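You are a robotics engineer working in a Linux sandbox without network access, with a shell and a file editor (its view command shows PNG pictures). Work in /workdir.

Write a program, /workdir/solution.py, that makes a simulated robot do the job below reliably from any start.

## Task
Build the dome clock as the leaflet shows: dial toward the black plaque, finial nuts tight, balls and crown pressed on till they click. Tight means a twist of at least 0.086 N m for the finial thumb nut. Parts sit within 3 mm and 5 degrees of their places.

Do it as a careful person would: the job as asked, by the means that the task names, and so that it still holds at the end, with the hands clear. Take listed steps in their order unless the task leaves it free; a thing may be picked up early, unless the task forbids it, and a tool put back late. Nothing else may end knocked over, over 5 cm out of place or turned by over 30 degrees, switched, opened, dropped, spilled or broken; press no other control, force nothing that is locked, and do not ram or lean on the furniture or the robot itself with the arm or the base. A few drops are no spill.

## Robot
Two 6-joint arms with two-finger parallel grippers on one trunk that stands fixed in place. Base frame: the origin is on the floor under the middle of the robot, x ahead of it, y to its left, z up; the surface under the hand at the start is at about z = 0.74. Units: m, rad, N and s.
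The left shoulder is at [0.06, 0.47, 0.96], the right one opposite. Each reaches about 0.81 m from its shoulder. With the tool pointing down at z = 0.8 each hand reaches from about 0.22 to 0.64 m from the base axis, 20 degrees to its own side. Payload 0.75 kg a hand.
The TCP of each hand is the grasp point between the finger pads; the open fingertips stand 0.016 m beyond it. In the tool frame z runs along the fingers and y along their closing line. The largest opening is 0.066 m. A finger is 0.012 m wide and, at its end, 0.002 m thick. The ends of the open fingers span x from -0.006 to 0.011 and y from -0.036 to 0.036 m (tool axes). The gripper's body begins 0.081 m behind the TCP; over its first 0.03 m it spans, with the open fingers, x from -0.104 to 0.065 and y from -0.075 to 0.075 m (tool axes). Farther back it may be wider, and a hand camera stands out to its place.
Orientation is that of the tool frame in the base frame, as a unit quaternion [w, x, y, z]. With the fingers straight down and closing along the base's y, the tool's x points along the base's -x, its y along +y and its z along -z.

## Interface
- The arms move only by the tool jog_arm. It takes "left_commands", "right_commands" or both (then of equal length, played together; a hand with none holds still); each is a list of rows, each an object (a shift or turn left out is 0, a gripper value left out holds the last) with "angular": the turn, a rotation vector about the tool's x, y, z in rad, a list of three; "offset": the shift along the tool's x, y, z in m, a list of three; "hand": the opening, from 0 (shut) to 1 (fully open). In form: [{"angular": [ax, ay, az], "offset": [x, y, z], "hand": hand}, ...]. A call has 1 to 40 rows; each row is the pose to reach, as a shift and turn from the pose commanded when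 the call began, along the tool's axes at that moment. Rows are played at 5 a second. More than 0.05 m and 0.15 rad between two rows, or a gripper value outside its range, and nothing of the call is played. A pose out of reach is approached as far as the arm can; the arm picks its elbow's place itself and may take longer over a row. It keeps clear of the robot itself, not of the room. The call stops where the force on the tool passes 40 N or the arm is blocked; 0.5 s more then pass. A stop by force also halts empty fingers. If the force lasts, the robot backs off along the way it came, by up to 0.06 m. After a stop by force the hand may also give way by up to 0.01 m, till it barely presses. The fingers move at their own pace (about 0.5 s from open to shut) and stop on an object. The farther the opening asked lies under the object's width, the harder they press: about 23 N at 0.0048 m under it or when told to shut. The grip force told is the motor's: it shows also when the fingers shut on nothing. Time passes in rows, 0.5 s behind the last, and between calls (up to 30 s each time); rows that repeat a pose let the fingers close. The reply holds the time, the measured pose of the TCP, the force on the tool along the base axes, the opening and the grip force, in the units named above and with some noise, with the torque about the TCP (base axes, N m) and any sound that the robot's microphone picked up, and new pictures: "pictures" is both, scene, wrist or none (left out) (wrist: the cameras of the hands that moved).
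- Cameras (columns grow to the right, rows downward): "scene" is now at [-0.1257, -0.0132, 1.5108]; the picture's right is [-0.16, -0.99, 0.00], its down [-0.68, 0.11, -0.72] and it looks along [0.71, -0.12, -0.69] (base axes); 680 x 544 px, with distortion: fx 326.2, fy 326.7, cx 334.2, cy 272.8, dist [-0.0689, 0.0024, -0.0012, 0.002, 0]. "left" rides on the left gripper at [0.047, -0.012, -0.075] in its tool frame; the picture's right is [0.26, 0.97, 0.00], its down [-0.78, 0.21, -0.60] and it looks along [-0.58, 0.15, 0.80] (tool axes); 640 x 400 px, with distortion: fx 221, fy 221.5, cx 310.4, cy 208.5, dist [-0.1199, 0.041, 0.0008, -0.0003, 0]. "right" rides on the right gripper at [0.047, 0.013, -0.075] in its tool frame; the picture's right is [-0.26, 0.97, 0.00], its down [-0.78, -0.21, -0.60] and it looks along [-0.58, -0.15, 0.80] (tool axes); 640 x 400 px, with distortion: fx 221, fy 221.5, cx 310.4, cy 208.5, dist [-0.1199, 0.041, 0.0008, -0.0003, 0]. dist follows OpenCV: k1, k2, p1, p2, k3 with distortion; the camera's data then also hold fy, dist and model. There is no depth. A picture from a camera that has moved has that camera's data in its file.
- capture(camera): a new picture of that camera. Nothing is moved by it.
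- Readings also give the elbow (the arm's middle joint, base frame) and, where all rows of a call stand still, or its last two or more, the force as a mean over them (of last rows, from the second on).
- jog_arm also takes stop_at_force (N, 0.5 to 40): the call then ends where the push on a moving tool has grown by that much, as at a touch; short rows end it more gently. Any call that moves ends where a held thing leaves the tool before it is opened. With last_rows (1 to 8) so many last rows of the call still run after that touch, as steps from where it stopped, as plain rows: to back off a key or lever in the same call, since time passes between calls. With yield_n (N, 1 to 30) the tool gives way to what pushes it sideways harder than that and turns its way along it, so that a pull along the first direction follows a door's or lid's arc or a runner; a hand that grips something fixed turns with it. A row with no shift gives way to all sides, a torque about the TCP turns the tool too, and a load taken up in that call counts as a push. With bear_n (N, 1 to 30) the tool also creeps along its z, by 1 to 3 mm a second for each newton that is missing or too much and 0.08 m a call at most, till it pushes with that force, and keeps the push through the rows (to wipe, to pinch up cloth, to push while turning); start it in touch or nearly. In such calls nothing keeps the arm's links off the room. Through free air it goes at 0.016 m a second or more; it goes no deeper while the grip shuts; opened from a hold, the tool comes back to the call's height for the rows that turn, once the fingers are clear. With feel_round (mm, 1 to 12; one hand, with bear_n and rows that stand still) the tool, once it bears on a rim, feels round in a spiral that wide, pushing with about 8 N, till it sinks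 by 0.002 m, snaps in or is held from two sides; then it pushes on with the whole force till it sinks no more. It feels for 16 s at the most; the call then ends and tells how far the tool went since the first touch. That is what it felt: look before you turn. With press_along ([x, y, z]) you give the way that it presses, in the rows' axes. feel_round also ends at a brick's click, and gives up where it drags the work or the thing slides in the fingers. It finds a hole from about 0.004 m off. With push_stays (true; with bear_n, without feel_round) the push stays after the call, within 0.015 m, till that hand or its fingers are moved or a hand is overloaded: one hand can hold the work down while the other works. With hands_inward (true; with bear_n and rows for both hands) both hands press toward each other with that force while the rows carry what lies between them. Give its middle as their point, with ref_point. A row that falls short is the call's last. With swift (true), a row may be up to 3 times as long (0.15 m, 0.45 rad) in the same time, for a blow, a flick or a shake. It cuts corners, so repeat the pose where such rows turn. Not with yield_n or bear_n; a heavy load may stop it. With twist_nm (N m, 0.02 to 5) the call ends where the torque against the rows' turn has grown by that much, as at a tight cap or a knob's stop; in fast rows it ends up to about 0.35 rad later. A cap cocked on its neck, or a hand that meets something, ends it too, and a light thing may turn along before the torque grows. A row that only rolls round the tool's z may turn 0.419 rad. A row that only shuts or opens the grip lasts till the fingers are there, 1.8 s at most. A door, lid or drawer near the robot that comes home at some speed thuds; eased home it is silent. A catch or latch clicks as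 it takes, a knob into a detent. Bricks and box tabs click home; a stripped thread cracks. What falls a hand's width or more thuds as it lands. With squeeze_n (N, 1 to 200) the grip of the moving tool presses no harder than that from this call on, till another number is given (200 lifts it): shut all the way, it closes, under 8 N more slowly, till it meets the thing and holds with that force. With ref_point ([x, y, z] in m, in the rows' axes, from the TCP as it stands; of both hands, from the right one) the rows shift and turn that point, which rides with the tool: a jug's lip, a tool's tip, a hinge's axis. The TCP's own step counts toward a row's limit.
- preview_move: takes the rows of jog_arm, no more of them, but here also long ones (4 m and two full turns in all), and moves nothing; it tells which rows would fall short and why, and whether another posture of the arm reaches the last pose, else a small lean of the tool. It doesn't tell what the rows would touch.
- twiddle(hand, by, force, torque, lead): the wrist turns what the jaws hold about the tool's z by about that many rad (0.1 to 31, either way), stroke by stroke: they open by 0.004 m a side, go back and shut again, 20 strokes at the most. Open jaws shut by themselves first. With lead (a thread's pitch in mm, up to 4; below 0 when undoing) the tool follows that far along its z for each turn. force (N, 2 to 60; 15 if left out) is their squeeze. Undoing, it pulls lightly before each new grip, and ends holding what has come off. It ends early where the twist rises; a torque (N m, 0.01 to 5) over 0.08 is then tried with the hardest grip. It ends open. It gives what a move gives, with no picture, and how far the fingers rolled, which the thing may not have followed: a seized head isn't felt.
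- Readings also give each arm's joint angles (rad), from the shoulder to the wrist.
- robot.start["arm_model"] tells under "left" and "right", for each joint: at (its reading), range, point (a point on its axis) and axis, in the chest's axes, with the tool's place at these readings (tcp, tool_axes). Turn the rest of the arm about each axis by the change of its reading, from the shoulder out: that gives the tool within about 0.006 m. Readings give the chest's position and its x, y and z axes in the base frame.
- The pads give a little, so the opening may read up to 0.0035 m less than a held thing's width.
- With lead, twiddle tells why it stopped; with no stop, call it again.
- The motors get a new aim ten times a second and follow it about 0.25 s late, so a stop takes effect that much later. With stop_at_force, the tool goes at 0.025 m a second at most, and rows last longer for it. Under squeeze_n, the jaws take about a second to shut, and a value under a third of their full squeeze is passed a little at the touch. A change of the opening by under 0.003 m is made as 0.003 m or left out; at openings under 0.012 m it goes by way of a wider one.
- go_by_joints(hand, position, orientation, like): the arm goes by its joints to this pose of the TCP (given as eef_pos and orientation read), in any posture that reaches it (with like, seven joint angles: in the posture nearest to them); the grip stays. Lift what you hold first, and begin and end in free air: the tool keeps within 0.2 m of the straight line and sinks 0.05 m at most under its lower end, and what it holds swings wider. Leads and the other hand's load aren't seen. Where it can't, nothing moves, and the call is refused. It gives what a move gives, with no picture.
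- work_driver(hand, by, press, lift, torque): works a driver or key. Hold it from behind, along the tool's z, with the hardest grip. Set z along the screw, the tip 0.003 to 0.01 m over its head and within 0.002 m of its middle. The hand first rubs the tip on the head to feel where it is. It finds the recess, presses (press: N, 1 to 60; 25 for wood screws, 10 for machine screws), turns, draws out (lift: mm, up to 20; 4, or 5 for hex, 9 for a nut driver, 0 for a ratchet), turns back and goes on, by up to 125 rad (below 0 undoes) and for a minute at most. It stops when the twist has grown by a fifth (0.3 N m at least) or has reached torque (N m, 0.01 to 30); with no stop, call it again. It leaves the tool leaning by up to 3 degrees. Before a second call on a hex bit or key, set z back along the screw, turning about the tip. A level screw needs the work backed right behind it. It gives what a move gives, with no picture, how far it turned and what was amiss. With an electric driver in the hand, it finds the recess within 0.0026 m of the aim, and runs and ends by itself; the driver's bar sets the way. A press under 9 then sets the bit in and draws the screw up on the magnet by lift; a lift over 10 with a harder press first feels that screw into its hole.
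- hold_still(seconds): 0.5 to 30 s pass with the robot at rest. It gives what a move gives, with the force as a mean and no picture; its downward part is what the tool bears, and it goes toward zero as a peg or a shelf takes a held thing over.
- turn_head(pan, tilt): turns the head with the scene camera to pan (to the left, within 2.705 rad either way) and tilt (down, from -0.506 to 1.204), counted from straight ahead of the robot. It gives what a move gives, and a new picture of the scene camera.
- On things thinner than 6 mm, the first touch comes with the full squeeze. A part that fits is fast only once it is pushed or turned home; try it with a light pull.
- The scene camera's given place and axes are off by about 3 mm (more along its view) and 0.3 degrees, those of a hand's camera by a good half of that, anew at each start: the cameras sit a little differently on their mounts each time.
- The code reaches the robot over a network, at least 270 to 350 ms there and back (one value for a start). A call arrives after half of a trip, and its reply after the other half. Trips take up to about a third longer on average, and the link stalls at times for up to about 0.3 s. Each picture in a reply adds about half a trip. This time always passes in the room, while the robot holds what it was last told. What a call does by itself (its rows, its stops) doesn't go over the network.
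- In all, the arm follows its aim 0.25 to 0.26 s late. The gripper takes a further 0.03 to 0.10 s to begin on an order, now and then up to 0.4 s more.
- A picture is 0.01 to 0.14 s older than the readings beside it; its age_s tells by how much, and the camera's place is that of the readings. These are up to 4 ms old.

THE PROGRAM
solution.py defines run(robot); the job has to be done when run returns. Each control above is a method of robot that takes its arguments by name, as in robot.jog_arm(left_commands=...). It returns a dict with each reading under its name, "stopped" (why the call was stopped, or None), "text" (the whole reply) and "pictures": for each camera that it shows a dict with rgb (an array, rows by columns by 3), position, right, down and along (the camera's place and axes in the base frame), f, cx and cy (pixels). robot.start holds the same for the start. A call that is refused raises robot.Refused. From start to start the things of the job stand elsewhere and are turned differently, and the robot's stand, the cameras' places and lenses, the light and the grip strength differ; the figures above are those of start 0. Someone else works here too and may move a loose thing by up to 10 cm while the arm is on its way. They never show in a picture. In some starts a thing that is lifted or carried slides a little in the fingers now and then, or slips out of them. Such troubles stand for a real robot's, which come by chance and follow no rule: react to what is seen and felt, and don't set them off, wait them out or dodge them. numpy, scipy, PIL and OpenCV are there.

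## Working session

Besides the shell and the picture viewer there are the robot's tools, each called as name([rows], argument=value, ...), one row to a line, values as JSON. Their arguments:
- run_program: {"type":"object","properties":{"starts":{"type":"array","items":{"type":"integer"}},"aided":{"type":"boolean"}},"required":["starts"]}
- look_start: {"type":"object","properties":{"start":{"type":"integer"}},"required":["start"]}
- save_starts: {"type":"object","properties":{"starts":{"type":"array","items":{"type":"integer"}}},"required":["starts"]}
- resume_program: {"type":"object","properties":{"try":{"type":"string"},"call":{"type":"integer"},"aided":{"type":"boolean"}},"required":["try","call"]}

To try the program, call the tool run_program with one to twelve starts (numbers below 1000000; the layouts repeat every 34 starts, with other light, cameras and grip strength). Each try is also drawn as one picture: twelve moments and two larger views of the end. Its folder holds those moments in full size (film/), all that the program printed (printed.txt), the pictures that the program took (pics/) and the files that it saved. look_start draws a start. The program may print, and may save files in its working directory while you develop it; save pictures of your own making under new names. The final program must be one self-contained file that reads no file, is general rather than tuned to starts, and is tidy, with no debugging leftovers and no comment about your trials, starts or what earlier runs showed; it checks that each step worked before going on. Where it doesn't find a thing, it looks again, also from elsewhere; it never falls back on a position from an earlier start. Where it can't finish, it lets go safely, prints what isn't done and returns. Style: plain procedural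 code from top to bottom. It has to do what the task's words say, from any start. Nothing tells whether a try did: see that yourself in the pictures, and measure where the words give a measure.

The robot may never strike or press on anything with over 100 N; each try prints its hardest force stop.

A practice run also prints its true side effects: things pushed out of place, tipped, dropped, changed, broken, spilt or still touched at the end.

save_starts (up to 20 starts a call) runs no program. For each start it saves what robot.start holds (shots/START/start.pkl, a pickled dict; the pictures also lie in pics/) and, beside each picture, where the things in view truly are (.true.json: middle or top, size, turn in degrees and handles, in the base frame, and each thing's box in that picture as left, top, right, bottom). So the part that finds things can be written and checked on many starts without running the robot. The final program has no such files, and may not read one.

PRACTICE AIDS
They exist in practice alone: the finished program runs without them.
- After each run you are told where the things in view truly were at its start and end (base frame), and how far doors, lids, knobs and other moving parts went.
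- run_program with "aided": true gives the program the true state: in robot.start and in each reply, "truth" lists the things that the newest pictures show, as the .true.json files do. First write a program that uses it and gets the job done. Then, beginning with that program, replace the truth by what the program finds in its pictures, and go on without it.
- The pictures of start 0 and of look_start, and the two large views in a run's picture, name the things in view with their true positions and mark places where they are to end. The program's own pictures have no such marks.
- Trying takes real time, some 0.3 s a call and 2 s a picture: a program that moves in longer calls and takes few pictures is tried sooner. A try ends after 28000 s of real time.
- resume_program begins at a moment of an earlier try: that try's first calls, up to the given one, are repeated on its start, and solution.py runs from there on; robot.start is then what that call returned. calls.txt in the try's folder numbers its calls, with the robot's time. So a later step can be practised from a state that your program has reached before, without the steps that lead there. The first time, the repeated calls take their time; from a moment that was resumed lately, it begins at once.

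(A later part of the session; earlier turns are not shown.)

```bash
cd /workdir; cat src/i_finding.py src/j_looking.py
```

```text
# ---------------------------------------------------------------- finding things in pictures

BOARD_TOP = 0.008
PLATFORM_REST = 0.0195
# The parts in the order in which they are sought; the small ones are told apart together.
GROUPS = [["pillar 1", "pillar 2"], ["platform"], ["movement"], ["pendulum"], ["dome"],
          ["ball 1", "ball 2", "ball 3", "ball 4", "nut 1", "nut 2", "crown"]]
# How each kind may rest: the tilt of its axis (degrees), the count of headings to try, and how unlikely that is.
RESTS = {"ball": [(0, 1, 0)], "nut": [(90, 12, 0), (0, 1, 0.12)], "crown": [(90, 12, 0)], "pillar": [(0, 1, 0)],
         "pendulum": [(0, 20, 0)], "platform": [(0, 24, 0)], "movement": [(0, 16, 0)], "dome": [(0, 1, 0)]}
# Points on the base's plaque and on the movement's dial: neither is brass, and both face their own -y.
FRONTS = {"base": box_piece((-9, -3, 3, 9), (-76.3,), (11.5, 13)), "movement": box_piece((-16, -8, 8, 16), (-18.4,), (24, 47))}


def largest_blob(mask):
    labels, _ = ndimage.label(ndimage.binary_opening(mask > 0.5, iterations=2))
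    sizes = np.bincount(labels.ravel(), minlength=2)
    return np.argwhere(labels == 1 + sizes[1:].argmax())[:, ::-1]


def map_room(view):
    """Finds the table top and the leaflet that stands on it in the head's picture."""
    top = largest_blob(view["table"])
    if len(top) < 5000:
        raise RuntimeError("the table is not in sight")
    edges = ConvexHull(points_at_height(view, top, TABLE)[:, :2]).equations
    grid = np.stack(np.meshgrid(np.arange(0.1, 0.9, 0.01), np.arange(-0.8, 0.8, 0.01)), -1).reshape(-1, 2)
    below = points_at_height(view, np.stack(np.meshgrid(*map(np.arange, view["table"].shape[::-1])), -1), TABLE)
    room, shown = [-(points[..., :2] @ edges[:, :2].T + edges[:, 2]).max(-1) for points in (grid, below)]
    shown = shown > 0.01
    paper = largest_blob(shown & (view["rgb"].min(2) > 1.25 * np.median(sample(view["rgb"], top[None, ::20])[..., 1])))
    if len(paper) > 500:
        foot = np.array([(x, paper[paper[:, 0] == x, 1].max()) for x in np.unique(paper[:, 0])])
        foot = level = points_at_height(view, foot, TABLE)[:, :2]
        for limit in (0.04, 0.015, 0.006):
            slope, front = np.polyfit(level[:, 1], level[:, 0], 1)
            level = foot[foot[:, 0] < front + slope * foot[:, 1] + limit]
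        wall = grid[(np.abs(grid[:, 0] - front - slope * grid[:, 1] - 0.05) < 0.055)
                    & (grid[:, 1] > foot[:, 1].min() - 0.01) & (grid[:, 1] < foot[:, 1].max() + 0.01)]
        ROOM["leaflet"] = np.array([[x, y, z] for x, y in wall[::2] for z in np.arange(TABLE, TABLE + 0.29, 0.02)])
        room = np.minimum(room, KDTree(wall).query(grid)[0])
        sheet = cv2.fillConvexPoly(np.zeros_like(view["covered"]), cv2.convexHull(paper.astype(np.int32)), 1)
        shown &= sheet == 0
        room[sample(sheet, pixels_of(view, np.c_[grid, np.full(len(grid), TABLE)])[None])[0] > 0] = 0
    free = (room > 0.001) & (np.min([np.linalg.norm(grid - SHOULDER[hand][:2], axis=1) for hand in HANDS], axis=0) < 0.78)
    ROOM.update(table=grid[free], inside=room[free], shown=shown)


def find_wood(view):
    """Finds the board and the crown's block in the head's picture, by their colour and sizes."""
    wood = ndimage.binary_closing(view["wood"] * ROOM["shown"], iterations=2)
    for name, height, least, turn in (("board", BOARD_TOP, 1000, 0.06), ("block", 0.015, 60, 0.3)):
        blob = largest_blob(wood)
        if name not in THINGS and len(blob) > least:
            (x, y), (long, wide), angle = cv2.minAreaRect(points_at_height(view, blob, TABLE + height)[:, :2].astype(np.float32))
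            put(name, pose_of([x, y, TABLE], rot_z((angle + 90 * (wide > long)) * DEG)), doubt_of(0.008, turn))
        if name in THINGS:
            grown = place_of(THINGS[name]) @ np.diag([1.2, 1.2, 1.2, 1])
            wood &= paint(view, KINDS[name]["solid"], grown, np.zeros_like(view["covered"])) == 0


def find_disc(view):
    """Finds the base in the head's picture as the largest patch of brass; how it is turned stays open."""
    blob = largest_blob(view["brass"] * ROOM["shown"])
    if len(blob) < 400:
        raise RuntimeError("the base is not in sight")
    middle = np.median(points_at_height(view, blob, TABLE + 0.02), axis=0)
    turn = place_of(THINGS["base"])[:3, :3] if "base" in THINGS else None
    put_disc(pose_of([middle[0], middle[1], TABLE], turn), 0.015)


def find_rods(views, within):
    """Turns the base, by 'within' at most, so that its rods stand where the views show thin pale tips."""
    base, yaws = place_of(THINGS["base"]), np.arange(-within, within, DEG)
    tips = np.array([carry(spun(base, yaw), box_piece((-ROD, ROD), (0,), (ROD_TOP - 10, ROD_TOP - 4))) for yaw in yaws])
    for view in views:
        locate(view)
        blue = view["rgb"][..., 2]
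        view["thin"] = np.clip(cv2.GaussianBlur(blue - cv2.morphologyEx(blue, cv2.MORPH_OPEN, np.ones((9, 9))), (0, 0), 1.5), 0, 30)
    THINGS["base"]["stay"]["sightings"] = []
    put("base", spun(base, yaws[votes(views, tips, "thin")[0].sum(1).argmax()]), doubt_of(0.002, 0.04))
    for view in views:
        notice(view, ["base"])


def support(kind, spots):
    """How high above the table a thing rests at these spots."""
    if "board" not in THINGS:
        return np.zeros(spots.shape[:-1])
    board = place_of(THINGS["board"])
    local = np.abs((spots - board[:2, 3]) @ board[:2, :2])
    return (local < [0.115, 0.085]).all(-1) * (PLATFORM_REST if kind == "platform" else BOARD_TOP)


def brass_spots(views, kind, count):
    """The places where most views agree on brass at the height of such a thing's middle."""
    low, high = ROOM["table"].min(0) - 0.01, ROOM["table"].max(0) + 0.01
    grid = np.stack(np.meshgrid(*[np.arange(a, b, 0.003) for a, b in zip(low, high)]), -1)
    height = {"pendulum": 0.016, "nut": 0.008, "crown": 0.008}.get(kind, outer_body(kind)["middle"][2])
    shown, seen = votes(views, np.dstack([grid, TABLE + height + support(kind, grid)]))
    share = ndimage.gaussian_filter(shown / (seen + 0.3), {"pendulum": 4, "platform": 5, "movement": 4}.get(kind, 1.5))
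    peaks = (share == ndimage.maximum_filter(share, 7)) & (share > 0.2)
    spots = grid[peaks][np.argsort(-share[peaks])]
    return spots[KDTree(ROOM["table"]).query(spots)[0] < 0.015][:count]


def coarseness(view, point):
    """The size of a pixel at the point; infinite if the point is out of sight."""
    return norm(point - view["pose"][:3, 3]) / view["focal"][0] if in_sight(view, pixels_of(view, point)) else np.inf


def likeness(views, kind, pose):
    """How well such a thing at about this pose explains the nearest views, and where they would have it."""
    body, stuff = KINDS[kind]["features"][0]
    sizes = np.array([coarseness(view, carry(pose, body["middle"])) for view in views])
    total, weights, place = 0.0, 1e-9, 1e-9 * pose[:3, 3]
    for k in np.argsort(sizes)[:min(4, np.isfinite(sizes).sum())]:
        score, moved = match(views[k], body, stuff, pose, 0.006 + 0.2 * body["radius"])
        total, weights, place = total + score / sizes[k], weights + 1 / sizes[k], place + moved[:3, 3] / sizes[k]
    return total / (weights + 50), pose_of(place / weights, pose[:3, :3])


def rests_at(views, kind, spot):
    """The ways in which such a thing may rest at the spot, each with its score, the likeliest first."""
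    options = []
    for tilt, count, odd in RESTS[kind]:
        for k in range(count // max(KINDS[kind]["turns"], 1)):
            pose = shifted(resting(kind, spot, tilt * DEG, k * 2 * np.pi / count), support(kind, spot) * UP)
            score, pose = likeness(views, kind, pose)
            options.append((score - odd, pose))
    return sorted(options, key=lambda option: -option[0])


def put_at_rest(name, pose, shift, turn):
    """Notes a thing on the table; the turn of a round one that stands upright doesn't matter."""
    return put(name, pose, doubt_of(shift, turn if KINDS[kind_named(name)]["turns"] or not upright(pose) else 0.002))


def find(names, views):
    """Seeks the named things among the brass that nothing else accounts for."""
    kinds = [kind_named(name) for name in names]
    for name in set(names) & set(THINGS):
        THINGS.pop(name)["stay"]["sightings"] = []
    for view in views:
        locate(view)
    clear = [without_others(view) for view in views]
    spots = brass_spots(clear, kinds[0], 2 * len(names) + 4)
    rests = {kind: [rests_at(clear, kind, spot)[0] for spot in spots] for kind in set(kinds)}
    scores = np.array([[score for score, _ in rests[kind]] for kind in kinds])
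    for row, column in zip(*linear_sum_assignment(scores, maximize=True)):
        if scores[row, column] > 0.4:
            put_at_rest(names[row], rests[kinds[row]][column][1], 0.004, 0.25)
    for view in views:
        notice(view, names)


def refit(thing, views):
    """Fits the likeliest ways of resting to the edges in these close views, and keeps the best. False if none suits."""
    name, kind, best = thing["name"], thing["kind"], (0.0, None)
    clear = [without_others(view, name) for view in views]
    for bonus, pose in [(0.1, place_of(thing))] + [(0.0, pose) for _, pose in rests_at(clear, kind, middle_of(thing)[:2])[:6]]:
        spread = doubt_of(0.002, 0.2 if KINDS[kind]["turns"] or not upright(pose) else 0.002)
        pose = fit(clear[0], thing["features"], pose, spread, (8, 6, 4, 3, 2))["pose"]
        shares = [(good_fit(view, thing["features"], pose, spread / 3, 0.45, (3, 2)) or {"share": 0.2})["share"] for view in clear]
        best = max(best, (np.mean(shares) + likeness(clear, kind, pose)[0] + bonus, pose), key=lambda option: option[0])
    if best[0] < 0.9:
        return False
    if np.abs(twist_between(place_of(thing), best[1])[3:]).max() > 0.05 or gap(place_of(thing), best[1]) > 0.002:
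        thing["stay"]["sightings"] = []
        put_at_rest(name, best[1], 0.002, 0.05)
    return any([notice(view, [name]) for view in views])


def find_turn(thing, views, within):
    """Finds how a part on the base is turned and tilted, by fits from many first guesses."""
    first, best = place_of(thing), (-1.0, None)
    tilts = (-0.06, 0, 0.06) if thing["kind"] == "pendulum" else (0,)
    spread = doubt_of(0.0007, 0.05, 0.04 if thing["kind"] == "pendulum" else 0.003, 0.0004)
    for view in views:
        locate(view)
    for yaw in np.arange(-within, within + DEG, 4 * DEG):
        for tilt in [(x, y) for x in tilts for y in tilts]:
            found = fit(views[0], thing["features"], twisted(pose_of(first[:3, 3], rot_z(yaw_of(first) + yaw)),
                                                             np.r_[0, 0, 0, tilt, 0]), spread, (4, 3, 2))
            counts = [fit(view, thing["features"], found["pose"], spread / 4, (2,))["count"] for view in views[1:]]
            best = max(best, (found["count"] + sum(counts), found["pose"]), key=lambda option: option[0])
    features, where = thing["features"], thing["where"]
    put(thing["name"], best[1], spread / [1, 1, 1, 2, 2, 2]).update(features=features, where=where)
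    return sum(thing["name"] in notice(view, [thing["name"]]) for view in views)


def front_evidence(thing, views):
    """Above 0 if the views show the plaque or the dial where the thing's pose has it, below 0 if they show it opposite."""
    evidence = 0.0
    for sign, pose in ((1, place_of(thing)), (-1, spun(place_of(thing), np.pi))):
        points = carry(pose, FRONTS[thing["kind"]])
        for view in views:
            facing = -unit(view["pose"][:3, 3] - points[0]) @ pose[:3, 1]
            blueness, seen = votes([without_others(view, thing["name"])], points[None], "blueness")
            if facing > 0.3 and seen.all():
                sharp = min(1.5, 0.001 / coarseness(view, points[0]))
                evidence += sign * facing * sharp * np.clip((np.median(blueness) - 0.53) / 0.15, -1.5, 1.5)
    return evidence


def turn_about(thing):
    """Takes a thing's front to be where its back was thought to be; what it carries stays where it is."""
    for rider in riders(thing["name"]):
        rider["mount"] = spun(np.eye(4), np.pi) @ rider["mount"]
    put(thing["name"], spun(place_of(thing), np.pi), doubt_of(0.002, 0.03))


# ---------------------------------------------------------------- going to look

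# Poses of the left hand (the right one mirrors them) from which its camera overlooks the table: x, y, heading, lean.
OVERLOOKS = ((0.36, 0.38, 0, -15), (0.45, 0.42, -90, 0), (0.40, 0.20, -30, -15), (0.40, 0.12, 30, 0))


def take_in(view):
    """Measures what the view shows, and forgets the loose things that it shows to be gone."""
    view["seen"] = notice(view)
    for thing in list(THINGS.values()):
        if thing["where"] == "loose" and thing["name"] not in view["seen"] and gone(thing, view):
            if thing["name"] == "base":
                raise RuntimeError("the base is no longer where it was")
            lose(thing)
    return view


def look(hand):
    return take_in(picture(hand))


def look_for(thing, hand):
    """Takes a picture with the hand, and tells whether it shows the thing; a part that lies is fitted afresh."""
    view = look(hand)
    if thing["name"] not in THINGS or thing["where"] != "loose" or thing["kind"] not in RESTS:
        return thing["name"] in THINGS and (thing["name"] in view["seen"] or thing["where"] == "built")
    if thing["name"] in view["seen"] and (upright(place_of(thing)) or thing["kind"] == "ball"):
        return True
    return refit(thing, [view]) or thing["name"] in view["seen"]


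def park():
    for hand in HANDS:
        travel(hand, PARKED)


def overview():
    park()
    return view_of(order("turn_head", pan=0.0, tilt=0.85), "scene")


def open_wide(hand):
    if not held_by(hand) and width_now(hand) < WIDEST - 0.004:
        set_opening(hand, WIDEST)


def high_views():
    views = []
    for hand in HANDS:
        side = -MIRROR[hand]
        for x, y, heading, lean in () if held_by(hand) else OVERLOOKS:
            tool = pose_of([x, side * y, TABLE + 0.29], tool_rot(side * heading * DEG, lean * DEG))
            views.append(look_from(hand, true_joints(hand, tool)))
    return views


def viewpoint(point, distance, earlier=(), hands=HANDS, side=None):
    """A hand and its joint angles for a picture of the point from about so far, or None.

    The picture is to be unlike the earlier views, and to look along the line 'side' either way if that is given.
    """
    options, cloud = [], obstacles()
    sights = [unit(point - view["pose"][:3, 3]) for view in earlier]
    for hand in hands:
        here, busy = joints_now(hand), bool(held_by(hand))
        for lean, heading, more in product((-30, -10, 10, 30, 45), range(0, 360, 20), (0, 0.05, 0.12)):
            rot = tool_rot(heading * DEG, lean * DEG)
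            tool = pose_of(point - (distance + more) * rot[:, 2], rot)
            q, sight = true_joints(hand, tool), unit(point - carry(tool, MOUNT[hand][:3, 3]))
            if strain(q) < 2:
                cost = strain(q) + 15 * more + 0.1 * norm(q - here) + 0.2 * abs(lean - 5) * DEG + 3 * busy
                cost += sum(2 * np.exp(-(norm(sight - other) / 0.6) ** 2) for other in sights)
                options.append((cost + (0 if side is None else 4 * (1 - abs(sight @ side))), hand, q))
    for _, hand, q in sorted(options, key=lambda option: option[0]):
        if clearance(hand, q, WIDEST, cloud, load_of(hand), 0.03) > 0.02:
            return hand, q
    return None


def look_from(hand, q):
    open_wide(hand)
    travel(hand, q)
    return picture(hand)


def look_at(point, distance, earlier=(), hands=HANDS, side=None):
    place = viewpoint(point, distance, earlier, hands, side)
    if not place:
        raise RuntimeError("no hand can get a look there")
    return look_from(*place)


def look_round(point, distance, hands):
    """One view of the point for each entry of 'hands', all from different sides."""
    views = []
    for choice in hands:
        views.append(look_at(point, distance, views, choice))
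    return views


def missing():
    return [names for names in ([name for name in group if name not in THINGS] for group in GROUPS) if names]


def vague(name, views, limit):
    return name in THINGS and min(coarseness(view, middle_of(THINGS[name])) for view in views) > limit


def confirm(names, views):
    """Adds views from close by till they bear out where the named parts were found; what stays vague is dropped."""
    for _ in range(3):
        count = len(views)
        for name in names:
            if vague(name, views, 0.001):
                views += close_views([middle_of(THINGS[name])], 0.09, 1)
        if len(views) == count:
            break
        find(names, views)
    for name in names:
        if vague(name, views, 0.0015):
            del THINGS[name]


def close_views(points, distance, count):
    """So many views of each of the points, as far as the hands can get them."""
    views = []
    for point in points:
        first = len(views)
        for _ in range(count):
            place = viewpoint(np.array(point), distance, views[first:])
            if place:
                views.append(take_in(look_from(*place)))
    return views


def search(views):
    """Finds the missing parts: in these views, else round where they were last, else anywhere on the table."""
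    for stage in range(4):
        if stage == 1:
            views += close_views([LOST[name][:3, 3] for names in missing() for name in names if name in LOST], 0.17, 3)
        if stage == 2:
            views += [take_in(view) for view in high_views()]
        if stage == 3:
            views += close_views([[x, y, TABLE] for x in (0.28, 0.55) for y in (-0.45, -0.15, 0.15, 0.45)], 0.2, 1)
        sought = missing()
        for names in sought:
            find(names, views)
        for names in sought:
            confirm(names, views)
        if ["movement"] in sought and "movement" in THINGS:
            check_front("movement")
        if not missing():
            return


def survey():
    """Finds everything on the table, and with that the errors of the arms and cameras."""
    for hand in HANDS:
        play(hand, [shifted(ARMS[hand]["aim"], max(0.01, TABLE + 0.32 - ARMS[hand]["aim"][2, 3]) * UP)])
    views = [overview()]
    map_room(views[0])
    find_disc(views[0])
    find_wood(views[0])
    views += high_views()
    for view in views:
        notice(view)
    find_rods(views, np.pi / 2)
    search(views)
    if "board" in THINGS and "platform" in THINGS:
        if carry(inverse(place_of(THINGS["board"])), middle_of(THINGS["platform"]))[1] < 0:
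            turn_about(THINGS["board"])


def take_stock():
    """Looks the table over again after something was lost or moved."""
    view = overview()
    if "base" not in notice(view) or gone(THINGS["base"], view):
        find_disc(view)
        notice(view, ["base"])
        settle_base(30 * DEG)
    take_in(view)
    find_wood(view)
    search([view])


def settle_base(within):
    """Measures the base from several sides after it was moved, and may have turned by 'within'."""
    views = look_round(middle_of(THINGS["base"]) + 0.03 * UP, 0.13, [["left"], ["left"], ["right"], ["right"]])
    if not any(["base" in take_in(view)["seen"] for view in views]):
        raise RuntimeError("the base is not where it was expected")
    find_rods(views, within)


def check_front(name):
    """Makes sure, from the side, which way the plaque or the dial faces. False if that can't be made out."""
    thing, views = THINGS[name], []
    for count in range(4):
        views.append(take_in(look_at(middle_of(thing), 0.13, views, side=place_of(thing)[:3, 1])))
        if name not in THINGS:
            raise RuntimeError("the %s is not where it was" % name)
        evidence = front_evidence(thing, views)
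        if abs(evidence) > (0.8 if count < 3 else 0.3):
            if evidence < 0:
                turn_about(thing)
            return True
    return False


def examine(name, within, hands=HANDS):
    """Measures a part on the base from two sides, or three at need; it may have turned by 'within'."""
    watch("base", doubt_of(0.0015, 0.02))
    thing, views = watch(name, doubt_of(0.001)), []
    point = carry(place_of(thing), thing["features"][0][0]["middle"])
    for count in range(4):
        views.append(look_at(point, 0.075, views, hands if count == 0 else HANDS))
        notice(views[-1], ["base"])
        if count and find_turn(thing, views, within) >= 2:
            return thing
    raise RuntimeError("the %s doesn't show on the base as it should" % name)
```

```bash
cd /workdir; cat src/k_handling.py src/l_steps.py src/m_run.py
```

```text
# ---------------------------------------------------------------- taking things and setting them down

# Where a part is tried when it doesn't go in at once.
SEARCH = [np.zeros(3)] * 3 + [radius * MM * np.array([np.cos(a), np.sin(a), 0])
                          for radius, count in ((1.4, 5), (2.5, 7)) for a in np.arange(count) * 2 * np.pi / count + radius]


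def tool_for(thing, pose, height=0.0):
    """The tool's pose that has the held thing so high above this pose."""
    return shifted(pose, height * UP) @ inverse(thing["in_hand"])


def squared(in_hand, plan):
    """A pose in the hand once the pads have centred the thing and turned it square to them."""
    pinch = carry(plan["grip"], plan["pad"])
    rot = rot_between(in_hand[:3, :3] @ plan["grip"][:3, 1], np.array([0, 1.0, 0])) @ in_hand[:3, :3]
    return pose_of(carry(in_hand, pinch) * [1, 0, 1] - rot @ pinch, rot)


def measure_held(thing, view, shift):
    """Corrects the thing's pose in the hand by a picture; it may have slid between the pads by about 'shift'."""
    tool, turn = view["tool"], 0.002 if thing["kind"] == "ball" else 20 * shift
    lever = np.eye(6)
    lever[:3, 3:] = np.cross(np.eye(3), thing["in_hand"][:3, 3] - thing["hold"]["pad"]).T
    axes = np.kron(np.eye(2), tool[:3, :3]) @ lever
    spread = np.array([shift, 0.0005, shift, 0.3 * turn, turn, 0.3 * turn])
    found = good_fit(view, KINDS[thing["kind"]]["features"], tool @ thing["in_hand"], axes @ np.diag(spread ** 2) @ axes.T, 0.55)
    if found:
        thing["in_hand"] = inverse(tool) @ found["pose"]
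    return bool(found)


def lower(hand, goal, heights, steer=0.55):
    """Steps down through these heights above the goal, steering with the wrist. False at a touch."""
    for height in heights:
        if not sink(hand, shifted(goal, height * UP)):
            return False
        nudge(hand, steer * np.clip(miss(hand, goal), -0.003, 0.003))
    return True


def rise(hand, height):
    """Straight up, slowly at first."""
    start = tool_now(hand)
    if height > 0.02:
        slide(hand, shifted(start, 0.012 * UP), pace=0.006, learn=False)
    return slide(hand, shifted(start, height * UP), pace=0.015)


def reach_for(thing, plan):
    """Brings the open fingers round the thing, making sure on the way that it is still there."""
    hand, was = plan["hand"], place_of(thing)
    ARMS[hand]["point"] = plan["pad"]
    open_wide(hand)
    travel(hand, plan["take"]["path"][-1])
    seen = look_for(thing, hand)
    set_opening(hand, plan["opening"])
    for height in (0.035, 0.018):
        if not seen and thing["where"] == "loose" and thing["name"] != "base":
            lose(thing)
        if not seen or gap(was, place_of(thing)) > 0.008 or norm(twist_between(was, place_of(thing))[3:]) > 0.3:
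            raise RuntimeError("the %s is not where it was" % thing["kind"])
        slide(hand, shifted(place_of(thing) @ plan["grip"], height * UP))
        if height > 0.02:
            seen = look_for(thing, hand) or thing["name"] in THINGS
    lower(hand, place_of(thing) @ plan["grip"], (0.011, 0.005, 0))


def grasp(thing, plan):
    """Shuts the fingers on the thing, and checks by their opening that they have it."""
    hand = plan["hand"]
    reach_for(thing, plan)
    set_opening(hand, 0)
    if abs(width_now(hand) - plan["width"]) > 0.003:
        set_opening(hand, plan["opening"])
        if thing["where"] == "loose" and thing["name"] != "base":
            lose(thing)
        raise RuntimeError("the fingers didn't shut on the %s" % thing["kind"])


def take(thing, plan):
    hand = plan["hand"]
    grasp(thing, plan)
    thing.update(where=hand, in_hand=squared(inverse(tool_now(hand)) @ place_of(thing), plan), width=plan["width"],
                 hold={key: plan[key] for key in ("pad", "width", "opening")} | {"cost": 0.0})
    rise(hand, LIFT)
    measure_held(thing, picture(hand), 0.001)


def bring(thing, plan, goal):
    """Carries the held thing to the top of the plan's way down to the goal."""
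    hand = plan["hand"]
    ARMS[hand]["point"] = thing["in_hand"][:3, 3]
    q = true_joints(hand, tool_for(thing, goal, plan["set"]["rise"]), plan["set"]["path"][-1])
    travel(hand, plan["set"]["path"][-1] if q is None else q)


def set_down(thing, plan):
    """Sets the held thing on the table at the plan's goal and sees where it came to rest."""
    hand, goal = plan["hand"], plan["goal"]
    bring(thing, plan, goal)
    measure_held(thing, look(hand), 0.0007)
    for height in (0.03, 0.012):
        slide(hand, tool_for(thing, goal, height))
    lower(hand, tool_for(thing, goal), (0.005, 0.002, 0, -0.002))
    put_at_rest(thing["name"], goal, 0.003, 0.2)
    set_opening(hand, plan["opening"] - 0.004)
    rise(hand, LIFT)
    open_wide(hand)
    if not look_for(thing, hand):
        lose(thing)
        raise RuntimeError("the %s didn't stay where it was set down" % thing["kind"])


def shift_aside(name, onward):
    """Moves the thing to a free place from which 'onward' has a good plan. False if there is none."""
    thing = THINGS[name]
    plan = plan_stop(thing, onward)
    if plan and thing["where"] not in HANDS:
        take(thing, plan)
    if plan:
        set_down(thing, plan)
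    return bool(plan)


def has_grip(thing):
    """True if a hand can take the thing where it is."""
    here, cloud = place_of(thing), obstacles([thing["name"]])
    own = carry(here, KINDS[thing["kind"]]["skin"]).T
    places = [(station(hand, here @ grip["grip"], LIFT), grip) for hand in HANDS for grip in grips_on(thing["kind"], here)]
    return any(place["cost"] < 3 and crowding(place, grip["opening"], cloud, own) < 2
               for place, grip in sorted(places, key=lambda pair: pair[0]["cost"]))


def put_away(thing):
    """Moves a thing to a free place from which it can be taken again."""
    return shift_aside(thing["name"], lambda pose: plan_carry(thing, pose, all_round(pose, 4), LIFT))


def grip_with(thing, other, pose):
    """True if a hand could take the thing, were the other one at this pose."""
    stay = other["stay"]
    other["stay"] = dict(stay, pose=pose)
    free = has_grip(thing)
    other["stay"] = stay
    return free


def clear_round(thing):
    """Moves away the loose part that keeps the hands from the thing. False if there is none."""
    here = place_of(thing)
    others = [other for other in THINGS.values() if other is not thing and other["where"] == "loose"
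              and other["kind"] not in ("base", *FIXTURES) and gap(place_of(other), here) < 0.3]
    for other in sorted(others, key=lambda other: gap(place_of(other), here) - outer_body(other["kind"])["middle"][2]):
        def onward(pose):
            return grip_with(thing, other, pose) and plan_carry(other, pose, all_round(pose, 4), LIFT)

        if grip_with(thing, other, pose_of()) and shift_aside(other["name"], onward):
            return True
    return False


def make_ready(name, onward):
    """The plan that 'onward' makes for the thing, after stops on the table to turn it or bring it nearer where need be."""
    for stops in range(5):
        if name not in THINGS:
            raise RuntimeError("the %s is not to be found" % kind_named(name))
        thing = THINGS[name]
        plan = onward(starting_pose(thing))
        if plan and plan["cost"] < 6 + 3 * stops:
            return plan
        if not (thing["where"] == "loose" and not has_grip(thing) and clear_round(thing)) and not shift_aside(name, onward):
            break
    if not plan:
        raise RuntimeError("no hand can bring the %s to its place" % kind_named(name))
    return plan


def let_down(hand, goal, entry, short):
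    """Lets the held thing down till the tool is at the goal, or 'short' of it; it meets its mate 'entry' above the goal.

    Tells whether it got there.
    """
    def height():
        return -miss(hand, goal)[2]

    lower(hand, goal, entry + np.array([0.014, 0.009, 0.004]))
    near = np.arange(entry - 0.001, max(entry - 0.010, short + 0.002), -0.004)
    lower(hand, goal, [*near, *np.arange(entry - 0.022, short + 0.006, -0.015), short + 0.001], steer=0)
    for _ in range(30):
        before = height()
        if before < short - 0.003 or not press(hand, goal, 7) or before - height() < 0.001:
            break
    return height() < short + min(0.003, 0.3 * entry)


def seat_part(name, host, mounts, entry, drop, short=0.0):
    """Fetches a part and lets it down onto its host, at the handiest of these poses in the host's frame.

    The fingers still hold it then, but it counts as built. Tells the plan that was followed.
    """
    def onward(pose):
        return plan_carry(THINGS[name], pose, [levelled(place_of(THINGS[host]) @ mount) for mount in mounts], drop)

    watch("base", doubt_of(0.001, 0.015))
    plan = make_ready(name, onward)
    thing, hand = THINGS[name], plan["hand"]
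    mount = min(mounts, key=lambda mount: norm(twist_between(place_of(THINGS[host]) @ mount, plan["goal"])))
    if thing["where"] not in HANDS:
        preview(plan)
        take(thing, plan)

    def seat():
        return levelled(place_of(THINGS[host]) @ mount)

    bring(thing, plan, seat())
    for height in np.linspace(drop, entry + 0.022, 2 + int((drop - entry) / 0.06))[1:]:
        measure_held(thing, look(hand), 0.0007)
        slide(hand, tool_for(thing, seat(), height))
    for attempt, offset in enumerate(SEARCH):
        view = look(hand)
        measure_held(thing, view, 0.0007)
        if attempt and host == "pendulum":
            find_turn(watch(host, doubt_of(0.001)), [view], 20 * DEG)
            slide(hand, tool_for(thing, seat(), entry + 0.02))
        rocked = (levelled(place_of(THINGS[host])) @ mount)[2, 3] - seat()[2, 3]
        NOW["heard"] = ""
        if let_down(hand, shifted(tool_for(thing, seat()), offset), entry, short + rocked) or clicked():
            fasten(thing, host, place_of(THINGS[host]) @ mount)
            thing["fast"] = clicked()
            return plan
        for height in (0.035, 0.026):
            slide(hand, shifted(tool_for(thing, seat(), entry + height), offset), pace=0.01)
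    raise RuntimeError("the %s doesn't go on" % thing["kind"])


def preview(plan):
    """A look at the seat with the empty hand, from the posture in which the part will come."""
    hand, cloud = plan["hand"], obstacles()
    for q in plan["set"]["path"][-2:]:
        if clearance(hand, q, WIDEST, cloud) > 0.008:
            open_wide(hand)
            travel(hand, q)
            look(hand)
            return


def leave(plan):
    """Lets go of a part that has been seated."""
    set_opening(plan["hand"], plan["opening"] - 0.004)
    rise(plan["hand"], min(plan["set"]["rise"], LIFT))


def press_on(thing, top, opening):
    """Presses on the thing's top with the fingertips, harder and harder till it clicks. False if it doesn't."""
    point, cloud, places = np.array([0.0045, 0, 0.016]), obstacles([thing["name"]]), []
    for hand in HANDS:
        for lean in (0, 15 * DEG):
            for heading in np.arange(SPOKES) * 2 * np.pi / SPOKES:
                rot = tool_rot(heading, lean)
                place = station(hand, pose_of(carry(place_of(thing), top * UP) - rot @ point, rot), 0.05)
                if place["path"]:
                    places.append((place["cost"] + 4 * lean + 0.1 * norm(place["path"][-1] - joints_now(hand)), place))
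    places = [(cost + crowding(place, opening, cloud), place) for cost, place in sorted(places, key=lambda pair: pair[0])[:40]]
    cost, place = min(places, key=lambda pair: pair[0], default=(np.inf, None))
    if cost == np.inf:
        raise RuntimeError("no hand can press on the %s" % thing["kind"])
    hand, goal = place["hand"], place["tool"]
    ARMS[hand]["point"], NOW["heard"] = point, ""
    set_opening(hand, opening)
    travel(hand, place["path"][-1])
    for height in (0.032, 0.018):
        slide(hand, shifted(goal, height * UP))
    lower(hand, goal, (0.013, 0.008, 0.003))
    lower(hand, goal, (0, -0.003), steer=0)
    for force in (6, 10, 14, 18, 22, 26, 30):
        if clicked() or norm(miss(hand, goal)) > 0.009 or not press(hand, goal, force):
            break
    rise(hand, 0.05)
    return clicked()


# ---------------------------------------------------------------- bringing the base within reach of both hands

BASE_RADIUS = 0.079
# What it costs to clear a kind of thing out of the base's way.
BOTHER = {"pillar": 3.0, "platform": 3.0, "dome": 3.0, "nut": 0.3}


def distance_to_way(points, start, end):
    way = end - start
    share = np.clip((points[:, :2] - start) @ way / max(way @ way, 1e-9), 0, 1)
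    return np.linalg.norm(points[:, :2] - start - share[:, None] * way, axis=1)


def in_the_way(goal):
    """The things that the base would come near if it slid straight to the goal, or would hem in against the robot."""
    start, found = place_of(THINGS["base"])[:2, 3], []
    for thing in THINGS.values():
        if thing["name"] != "base" and thing["where"] == "loose":
            pose = place_of(thing)
            room = distance_to_way(carry(pose, KINDS[thing["kind"]]["skin"][::7]), start, goal[:2, 3]).min() - BASE_RADIUS
            if room < 0.014 * (norm(start - goal[:2, 3]) > 0) or (
                    thing["kind"] not in FIXTURES and pose[0, 3] < 0.24 and gap(pose, goal) < 0.19):
                found.append(thing)
    return found


def awkwardness(pose):
    """How hard the clock is to build there: each rod has to be near one shoulder, and the middle near both."""
    points = carry(pose, MM * np.array([[0, 0, 0], [-ROD, 0, 0], [ROD, 0, 0]]))[:, :2]
    spans = np.array([np.linalg.norm(points - SHOULDER[hand][:2], axis=1) for hand in HANDS])
    tall = [middle_of(THINGS["dome"])[None]] if "dome" in THINGS else []
    room = np.linalg.norm(np.vstack(tall + [ROOM["leaflet"], [[9, 9, 9]]])[:, :2] - points[0], axis=1).min()
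    return (max(spans[:, 1:].min(0).max() - 0.49, 0) / 0.035) ** 2 + (max(spans[:, 0].max() - 0.54, 0) / 0.035) ** 2 \
        + (max(0.26 - room, 0) / 0.06) ** 2


def work_pose():
    """The best pose for the base, counting the trouble of getting it there; None if it had best stay."""
    here, spots, bother = place_of(THINGS["base"]), ROOM["table"], {}

    def trouble(pose):
        things = in_the_way(pose)
        for thing in (thing for thing in things if thing["name"] not in bother):
            movable = thing["kind"] not in FIXTURES
            bother[thing["name"]] = BOTHER.get(thing["kind"], 1.0) + 12 * (not has_grip(thing)) if movable else np.inf
        return sum(bother[thing["name"]] for thing in things)

    best = (awkwardness(here) + min(trouble(here), 30) - 1.5, None)
    for spot in spots[(ROOM["inside"] > BASE_RADIUS + 0.012) & (spots[:, 0] < 0.47) & (np.abs(spots[:, 1]) < 0.1)]:
        poses = [pose_of([*spot, TABLE], rot_z(yaw_of(here) + turn)) for turn in np.arange(-90, 91, 15) * DEG]
        cost, pose = min(((awkwardness(pose) + 0.6 * abs(wrap(yaw_of(pose) - yaw_of(here))), pose) for pose in poses),
< truncated lines 336-349 >
...rip in filter(lambda grip: share == 0 or grip["width"] > 0.05, grips_on("base", here)):
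                take = station(hand, here @ grip["grip"], LIFT)
                cost = take["cost"] + 3 * (1 - share) * abs(twist[5])
                way = [between(here, end, part) @ grip["grip"] for part in np.linspace(0, 1, 7)]
                path = cost < best["cost"] and joints_along(hand, way + [shifted(way[-1], LIFT * UP)], take["path"][0])
                if path:
                    cost += max(map(strain, path))
                    if cost < best["cost"]:
                        cost += crowding(take, grip["opening"], cloud, own) + crowding({"hand": hand, "path": path, "crowding": None},
                                                                                       grip["opening"], cloud)
                    if cost < best["cost"]:
                        best = dict(grip, cost=cost, hand=hand, take=take, goal=end)
    if best["cost"] == np.inf:
        raise RuntimeError("no hand can take hold of the base")
    return best


def drag(plan):
    base, hand = THINGS["base"], plan["hand"]
    grasp(base, plan)
    start, grip = place_of(base), inverse(place_of(base)) @ tool_now(hand)
    count = 1 + int(max(gap(start, plan["goal"]) / 0.04, abs(twist_between(start, plan["goal"])[5]) / 0.35))
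    for k in [*range(1, count + 1), count]:
        done = slide(hand, shifted(between(start, plan["goal"], k / count) @ grip, 0.001 * UP), pace=0.01)
        if not done or abs(width_now(hand) - plan["width"]) > 0.003:
            break
        pose = tool_now(hand) @ inverse(grip)
        put_disc(pose_of([*pose[:2, 3], TABLE], rot_z(yaw_of(pose))), 0.004 if k == count else 0.015)
    ARMS[hand]["trim"][:] = 0
    rest(hand)
    set_opening(hand, plan["opening"])
    rise(hand, LIFT)
    settle_base(40 * DEG)


def keep_free(start, end):
    spots = ROOM["table"]
    spots = spots[distance_to_way(spots, start[:2, 3], end[:2, 3]) < BASE_RADIUS + 0.015]
    ROOM["reserved"] = np.c_[spots, np.full(len(spots), TABLE)]


def make_room():
    """Moves away the small parts that the hands couldn't take any more once the clock stands beside them."""
    base = place_of(THINGS["base"])
    keep_free(base, base)
    ROOM["coming"] = np.vstack([carry(shifted(base, PLATFORM_SEAT * MM * UP), KINDS[kind]["skin"])
                                for kind in ("platform", "movement")])
    ROOM["reserved"] = np.vstack([ROOM["reserved"], ROOM["coming"]])
    try:
        for name in ("nut 1", "nut 2", "movement", "crown"):
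            if name in THINGS and gap(place_of(THINGS[name]), base) < 0.2 and not has_grip(THINGS[name]):
                ROOM["coming"], coming = np.zeros((0, 3)), ROOM["coming"]
                put_away(THINGS[name])
                ROOM["coming"] = coming
    finally:
        ROOM["coming"] = np.zeros((0, 3))


def place_base():
    """Slides the base to where both hands reach it, clearing loose parts out of its way."""
    for _ in range(4):
        goal = work_pose()
        if goal is None:
            break
        keep_free(place_of(THINGS["base"]), goal)
        for thing in in_the_way(goal):
            if not (put_away(thing) or clear_round(thing) and put_away(thing)):
                raise RuntimeError("the %s can't be moved out of the base's way" % thing["kind"])
        drag(plan_drag(goal))
    make_room()
    if not check_front("base"):
        raise RuntimeError("the plaque can't be made out")


# ---------------------------------------------------------------- the steps of the leaflet

# Heights of the seats above the base's underside (mm), and where the balls sit on the pendulum.
PILLAR_SEAT, PLATFORM_SEAT, DOME_SEAT = 28.0, 98.0, 19.5
NUT_STOP = 0.005  # a nut slides down its rod till it is so far above the platform
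PINS = [spun(np.eye(4), (45 + 90 * k) * DEG) @ pose_of([PIN_CIRCLE * MM, 0, 18 * MM]) for k in range(4)]


def built(kind):
    return [thing for thing in THINGS.values() if thing["kind"] == kind and thing["where"] in ("built", "watched")]


def next_of(kind):
    """The name of a part of this kind that is still to be put on: one in a hand, else the nearest."""
    left = [thing for thing in THINGS.values() if thing["kind"] == kind and thing["where"] in ("loose", *HANDS)]
    if not left:
        raise RuntimeError("a %s is not to be found" % kind)
    return min(left, key=lambda thing: (thing["where"] == "loose") * gap(place_of(thing), place_of(THINGS["base"])))["name"]


def vacant(seats, host, kind):
    places = [inverse(place_of(THINGS[host])) @ place_of(thing) for thing in built(kind)]
    return [seat for seat in seats if all(gap(seat, place) > 0.01 for place in places)]


def on_rods(height):
    return [pose_of(MM * np.array([side * ROD, 0, height])) for side in (-1, 1)]


def fit_pendulum():
    if not built("pendulum"):
        leave(seat_part("pendulum", "base", all_round(pose_of([0, 0, 28 * MM]), 4), (SOCKET_TOP - 28) * MM, 0.10))
    examine("pendulum", 8 * DEG)


def fit_balls():
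    """Opposite pins take their balls in turn, so that the pendulum leans as little as can be."""
    while True:
        for ball in built("ball"):
            for _ in range(2):
                if not ball["fast"]:
                    ball["fast"] = press_on(ball, 0.0187, 0)
                    examine("pendulum", 44 * DEG)
            if not ball["fast"]:
                raise RuntimeError("a ball doesn't click")
        pins = vacant(PINS, "pendulum", "ball")
        if not pins:
            return
        if len(pins) == 3:
            pins = [max(pins, key=lambda pin: gap(pin, built("ball")[0]["mount"]))]
        name = next_of("ball")
        leave(seat_part(name, "pendulum", [pose for pin in pins for pose in all_round(pin)], 0.006, 0.075))
        if THINGS[name]["fast"]:
            examine("pendulum", 44 * DEG)


def true_pendulum():
    """Turns the pendulum by its knob till its arms stand midway between the rods."""
    for _ in range(4):
        pendulum, base = THINGS["pendulum"], place_of(THINGS["base"])
        turn = wrap(yaw_of(base) - yaw_of(place_of(pendulum)), np.pi / 2)
        if abs(turn) < 2 * DEG:
            break
        goal = pose_of(place_of(pendulum)[:3, 3], rot_z(yaw_of(place_of(pendulum)) + turn))
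        plan = plan_carry(pendulum, place_of(pendulum), [goal], LIFT)
        if not plan:
            raise RuntimeError("no hand can turn the pendulum")
        grasp(pendulum, plan)
        slide(plan["hand"], goal @ inverse(place_of(pendulum)) @ tool_now(plan["hand"]), pace=0.01, learn=False)
        put("pendulum", goal, doubt_of(0.001))
        leave(plan)
        examine("pendulum", 20 * DEG)
    fasten(THINGS["pendulum"], "base", place_of(THINGS["pendulum"]))


def fit_pillars():
    while len(built("pillar")) < 2:
        seats = [pose for seat in vacant(on_rods(PILLAR_SEAT), "base", "pillar") for pose in all_round(seat)]
        leave(seat_part(next_of("pillar"), "base", seats, (ROD_TOP - PILLAR_SEAT) * MM, 0.125))


def fit_platform():
    leave(seat_part("platform", "base", all_round(pose_of([0, 0, PLATFORM_SEAT * MM]), 2), (ROD_TOP - PLATFORM_SEAT) * MM, 0.07))


def pinch_line(hand):
    """The upright plane midway between the pads, as a level direction and a distance along it."""
    tool = tool_now(hand)
    return tool[:2, 1], tool[:2, 1] @ carry(tool, ARMS[hand]["point"])[:2]


def regrip(hand, foot, back):
    """Opens, rolls back and shuts on the nut again. Each grip tells more of where its foot is, which is corrected."""
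    last = pinch_line(hand)
    foot[:2] += last[0] * (last[1] - last[0] @ foot[:2])
    rest(hand, opening=0.026)
    if back:
        roll(hand, back)
    for attempt in range(3):
        if attempt:
            set_opening(hand, 0.026)
        for _ in range(4):
            off, high = foot - carry(tool_now(hand), ARMS[hand]["point"]), tool_now(hand)[2, 3] - foot[2] - 0.0205
            if norm(off[:2]) < 0.001 and -0.0015 < high < 0.004:
                break
            rest(hand, off, np.clip(high / 0.003, -1, 1))
        set_opening(hand, 0)
        if not 0.011 < width_now(hand) < 0.019:
            raise RuntimeError("the fingers have lost the nut")
        line = pinch_line(hand)
        if abs(np.linalg.det([last[0], line[0]])) > 0.5:
            foot[:2] = np.linalg.solve([last[0], line[0]], [last[1], line[1]])
        else:
            foot[:2] += line[0] * (line[1] - line[0] @ foot[:2])
        if abs(carry(inverse(tool_now(hand)), foot + 0.0105 * UP)[0] - ARMS[hand]["point"][0]) < 0.0017:
            break
    rest(hand, down=np.clip(high / 0.003, -0.3, 0.8))


def twist_now(hand):
    return NOW["reply"][hand + "_wrist_torque"][2]


def screw_down(hand, foot):
    """Runs the nut down its rod stroke by stroke, then turns it slowly till the twist shows that it is tight."""
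    free = []
    ARMS[hand]["point"] = np.array([0.001, 0, 0.01])
    rest(hand, down=1.0)
    for _ in range(22):
        left = 2.6 - MIRROR[hand] * joints_now(hand)[5]
        count, stiff = max(int(left / 1.2), 1), False
        for _ in range(count):
            stiff = not roll(hand, left / count, twist_nm=0.2) or (len(free) > 3 and twist_now(hand) > np.median(free) + 0.075)
            if stiff:
                break
            free.append(twist_now(hand))
        if stiff:
            regrip(hand, foot, min(0.0, 0.5 - MIRROR[hand] * joints_now(hand)[5]))
            twists = [0.0, 0.0]
            for _ in range(14):
                roll(hand, 0.08)
                twists.append(twist_now(hand) - np.median(free))
                if np.median(twists[-3:]) > 0.115:
                    rest(hand, opening=0.026)
                    return
        regrip(hand, foot, -2.6 - MIRROR[hand] * joints_now(hand)[5])
    raise RuntimeError("a nut doesn't get tight")


def tighten(nut):
    """Takes a nut that sits on its rod from above and screws it down; the base may slide meanwhile."""
    pose = shifted(place_of(nut), NUT_STOP * UP)
    plan = plan_carry(nut, pose, [pose], LIFT, steepest=0)
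    if not plan:
        raise RuntimeError("no hand can turn a nut")
    watch("base", doubt_of(0.001, 0.015))
    grasp(nut, dict(plan, grip=shifted(plan["grip"], NUT_STOP * UP)))
    was, foot = place_of(nut)[:3, 3], place_of(nut)[:3, 3].copy()
    try:
        screw_down(plan["hand"], foot)
        nut["fast"] = True
    finally:
        put_disc(shifted(place_of(THINGS["base"]), foot - was), 0.008)
    rise(plan["hand"], 0.06)


def fit_nuts():
    while True:
        if not turn_known():
            for view in look_round(middle_of(THINGS["base"]), 0.16, [HANDS, HANDS]):
                take_in(view)
            examine_platform()
        slack = [nut for nut in built("nut") if not nut["fast"]]
        rods = vacant(on_rods(PLATFORM_SEAT + 3), "base", "nut")
        if slack:
            tighten(slack[0])
        elif rods:
            leave(seat_part(next_of("nut"), "base", [pose for rod in rods for pose in all_round(rod)],
                            (ROD_TOP - PLATFORM_SEAT - 3) * MM, 0.06, short=NUT_STOP))
        else:
            return


def examine_platform():
    """The platform shows how the base is turned, once the nuts hide the rods."""
    platform, base = THINGS["platform"], THINGS["base"]
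    mount = platform["mount"] if platform["where"] == "built" else inverse(place_of(base)) @ place_of(platform)
    pose = place_of(examine("platform", 32 * DEG))
    put("base", pose_of(place_of(base)[:3, 3], rot_z(yaw_of(pose) - yaw_of(mount))), doubt_of(0.001, 0.01))
    fasten(platform, "base", pose)


def fit_movement():
    if not built("movement"):
        if THINGS["movement"]["where"] == "loose" and not check_front("movement"):
            put_away(THINGS["movement"])
            raise RuntimeError("the dial can't be made out")
        platform = examine("platform", 4 * DEG)
        turn = np.pi * (place_of(platform)[:3, 1] @ place_of(THINGS["base"])[:3, 1] < 0)
        leave(seat_part("movement", "platform", [pose_of([0, 0, 3 * MM], rot_z(turn))], 0.010, 0.07))
        fasten(platform, "base", place_of(platform))
    examine("movement", 4 * DEG)


def fit_crown():
    if not built("crown"):
        leave(seat_part("crown", "movement", all_round(pose_of([0, 0, 64.2 * MM])), 0.0078, 0.06))
    crown = THINGS["crown"]
    crown["fast"] = crown["fast"] or press_on(crown, 0.0257, 0.009) or press_on(crown, 0.0257, 0.009)
    if not crown["fast"]:
        raise RuntimeError("the crown doesn't click")
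    fasten(THINGS["movement"], "base", place_of(THINGS["movement"]))


def fit_dome():
    leave(seat_part("dome", "base", all_round(pose_of([0, 0, DOME_SEAT * MM])), 0.085, 0.205))


STEPS = [("finding the parts", survey), ("placing the base", place_base), ("the pendulum", fit_pendulum), ("the balls", fit_balls),
         ("turning the pendulum true", true_pendulum), ("the pillars", fit_pillars), ("the platform", fit_platform),
         ("the nuts", fit_nuts), ("the movement", fit_movement), ("the crown", fit_crown), ("the dome", fit_dome),
         ("clearing the hands", park)]


# ---------------------------------------------------------------- the whole job

ATTEMPTS = 10


def stand_back():
    """After a mishap, a hand that is down among the things lets go of what isn't its load, and rises."""
    for hand in HANDS:
        if np.abs(joints_now(hand) - PARKED).max() > 0.15:
            rest(hand)
            if not held_by(hand) and width_now(hand) < 0.05:
                set_opening(hand, width_now(hand) + 0.009)
            if clearance(hand, joints_now(hand), width_now(hand), obstacles(), limit=0.05) < 0.04 or held_by(hand):
                rise(hand, 0.06)


def give_up():
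    """Sets down what a hand still holds, and takes the arms away."""
    for action in (stand_back, unload, park):
        try:
            action()
        except (RuntimeError, NOW["robot"].Refused) as trouble:
            print("While giving up:", trouble)


def unload():
    for thing in filter(None, map(held_by, HANDS)):
        shift_aside(thing["name"], lambda pose: {"cost": 0.0})


def carry_out(title, step):
    """Does one step; after a mishap it looks the table over and goes on from where things then are."""
    for attempt in range(ATTEMPTS):
        try:
            if attempt:
                stand_back()
            if step is not survey and (attempt or missing()):
                take_stock()
            step()
            return True
        except (RuntimeError, NOW["robot"].Refused) as trouble:
            print("At %s: %s." % (title, trouble))
    return False


def run(robot):
    NOW.update(robot=robot, reply=robot.start)
    for hand in HANDS:
        ARMS[hand]["aim"] = read_pose(robot.start, hand)
    for number, (title, step) in enumerate(STEPS):
        if not carry_out(title, step):
            give_up()
            print("Not done:", ", ".join(title for title, _ in STEPS[number:]))
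            return
    print("The clock is built.")
```

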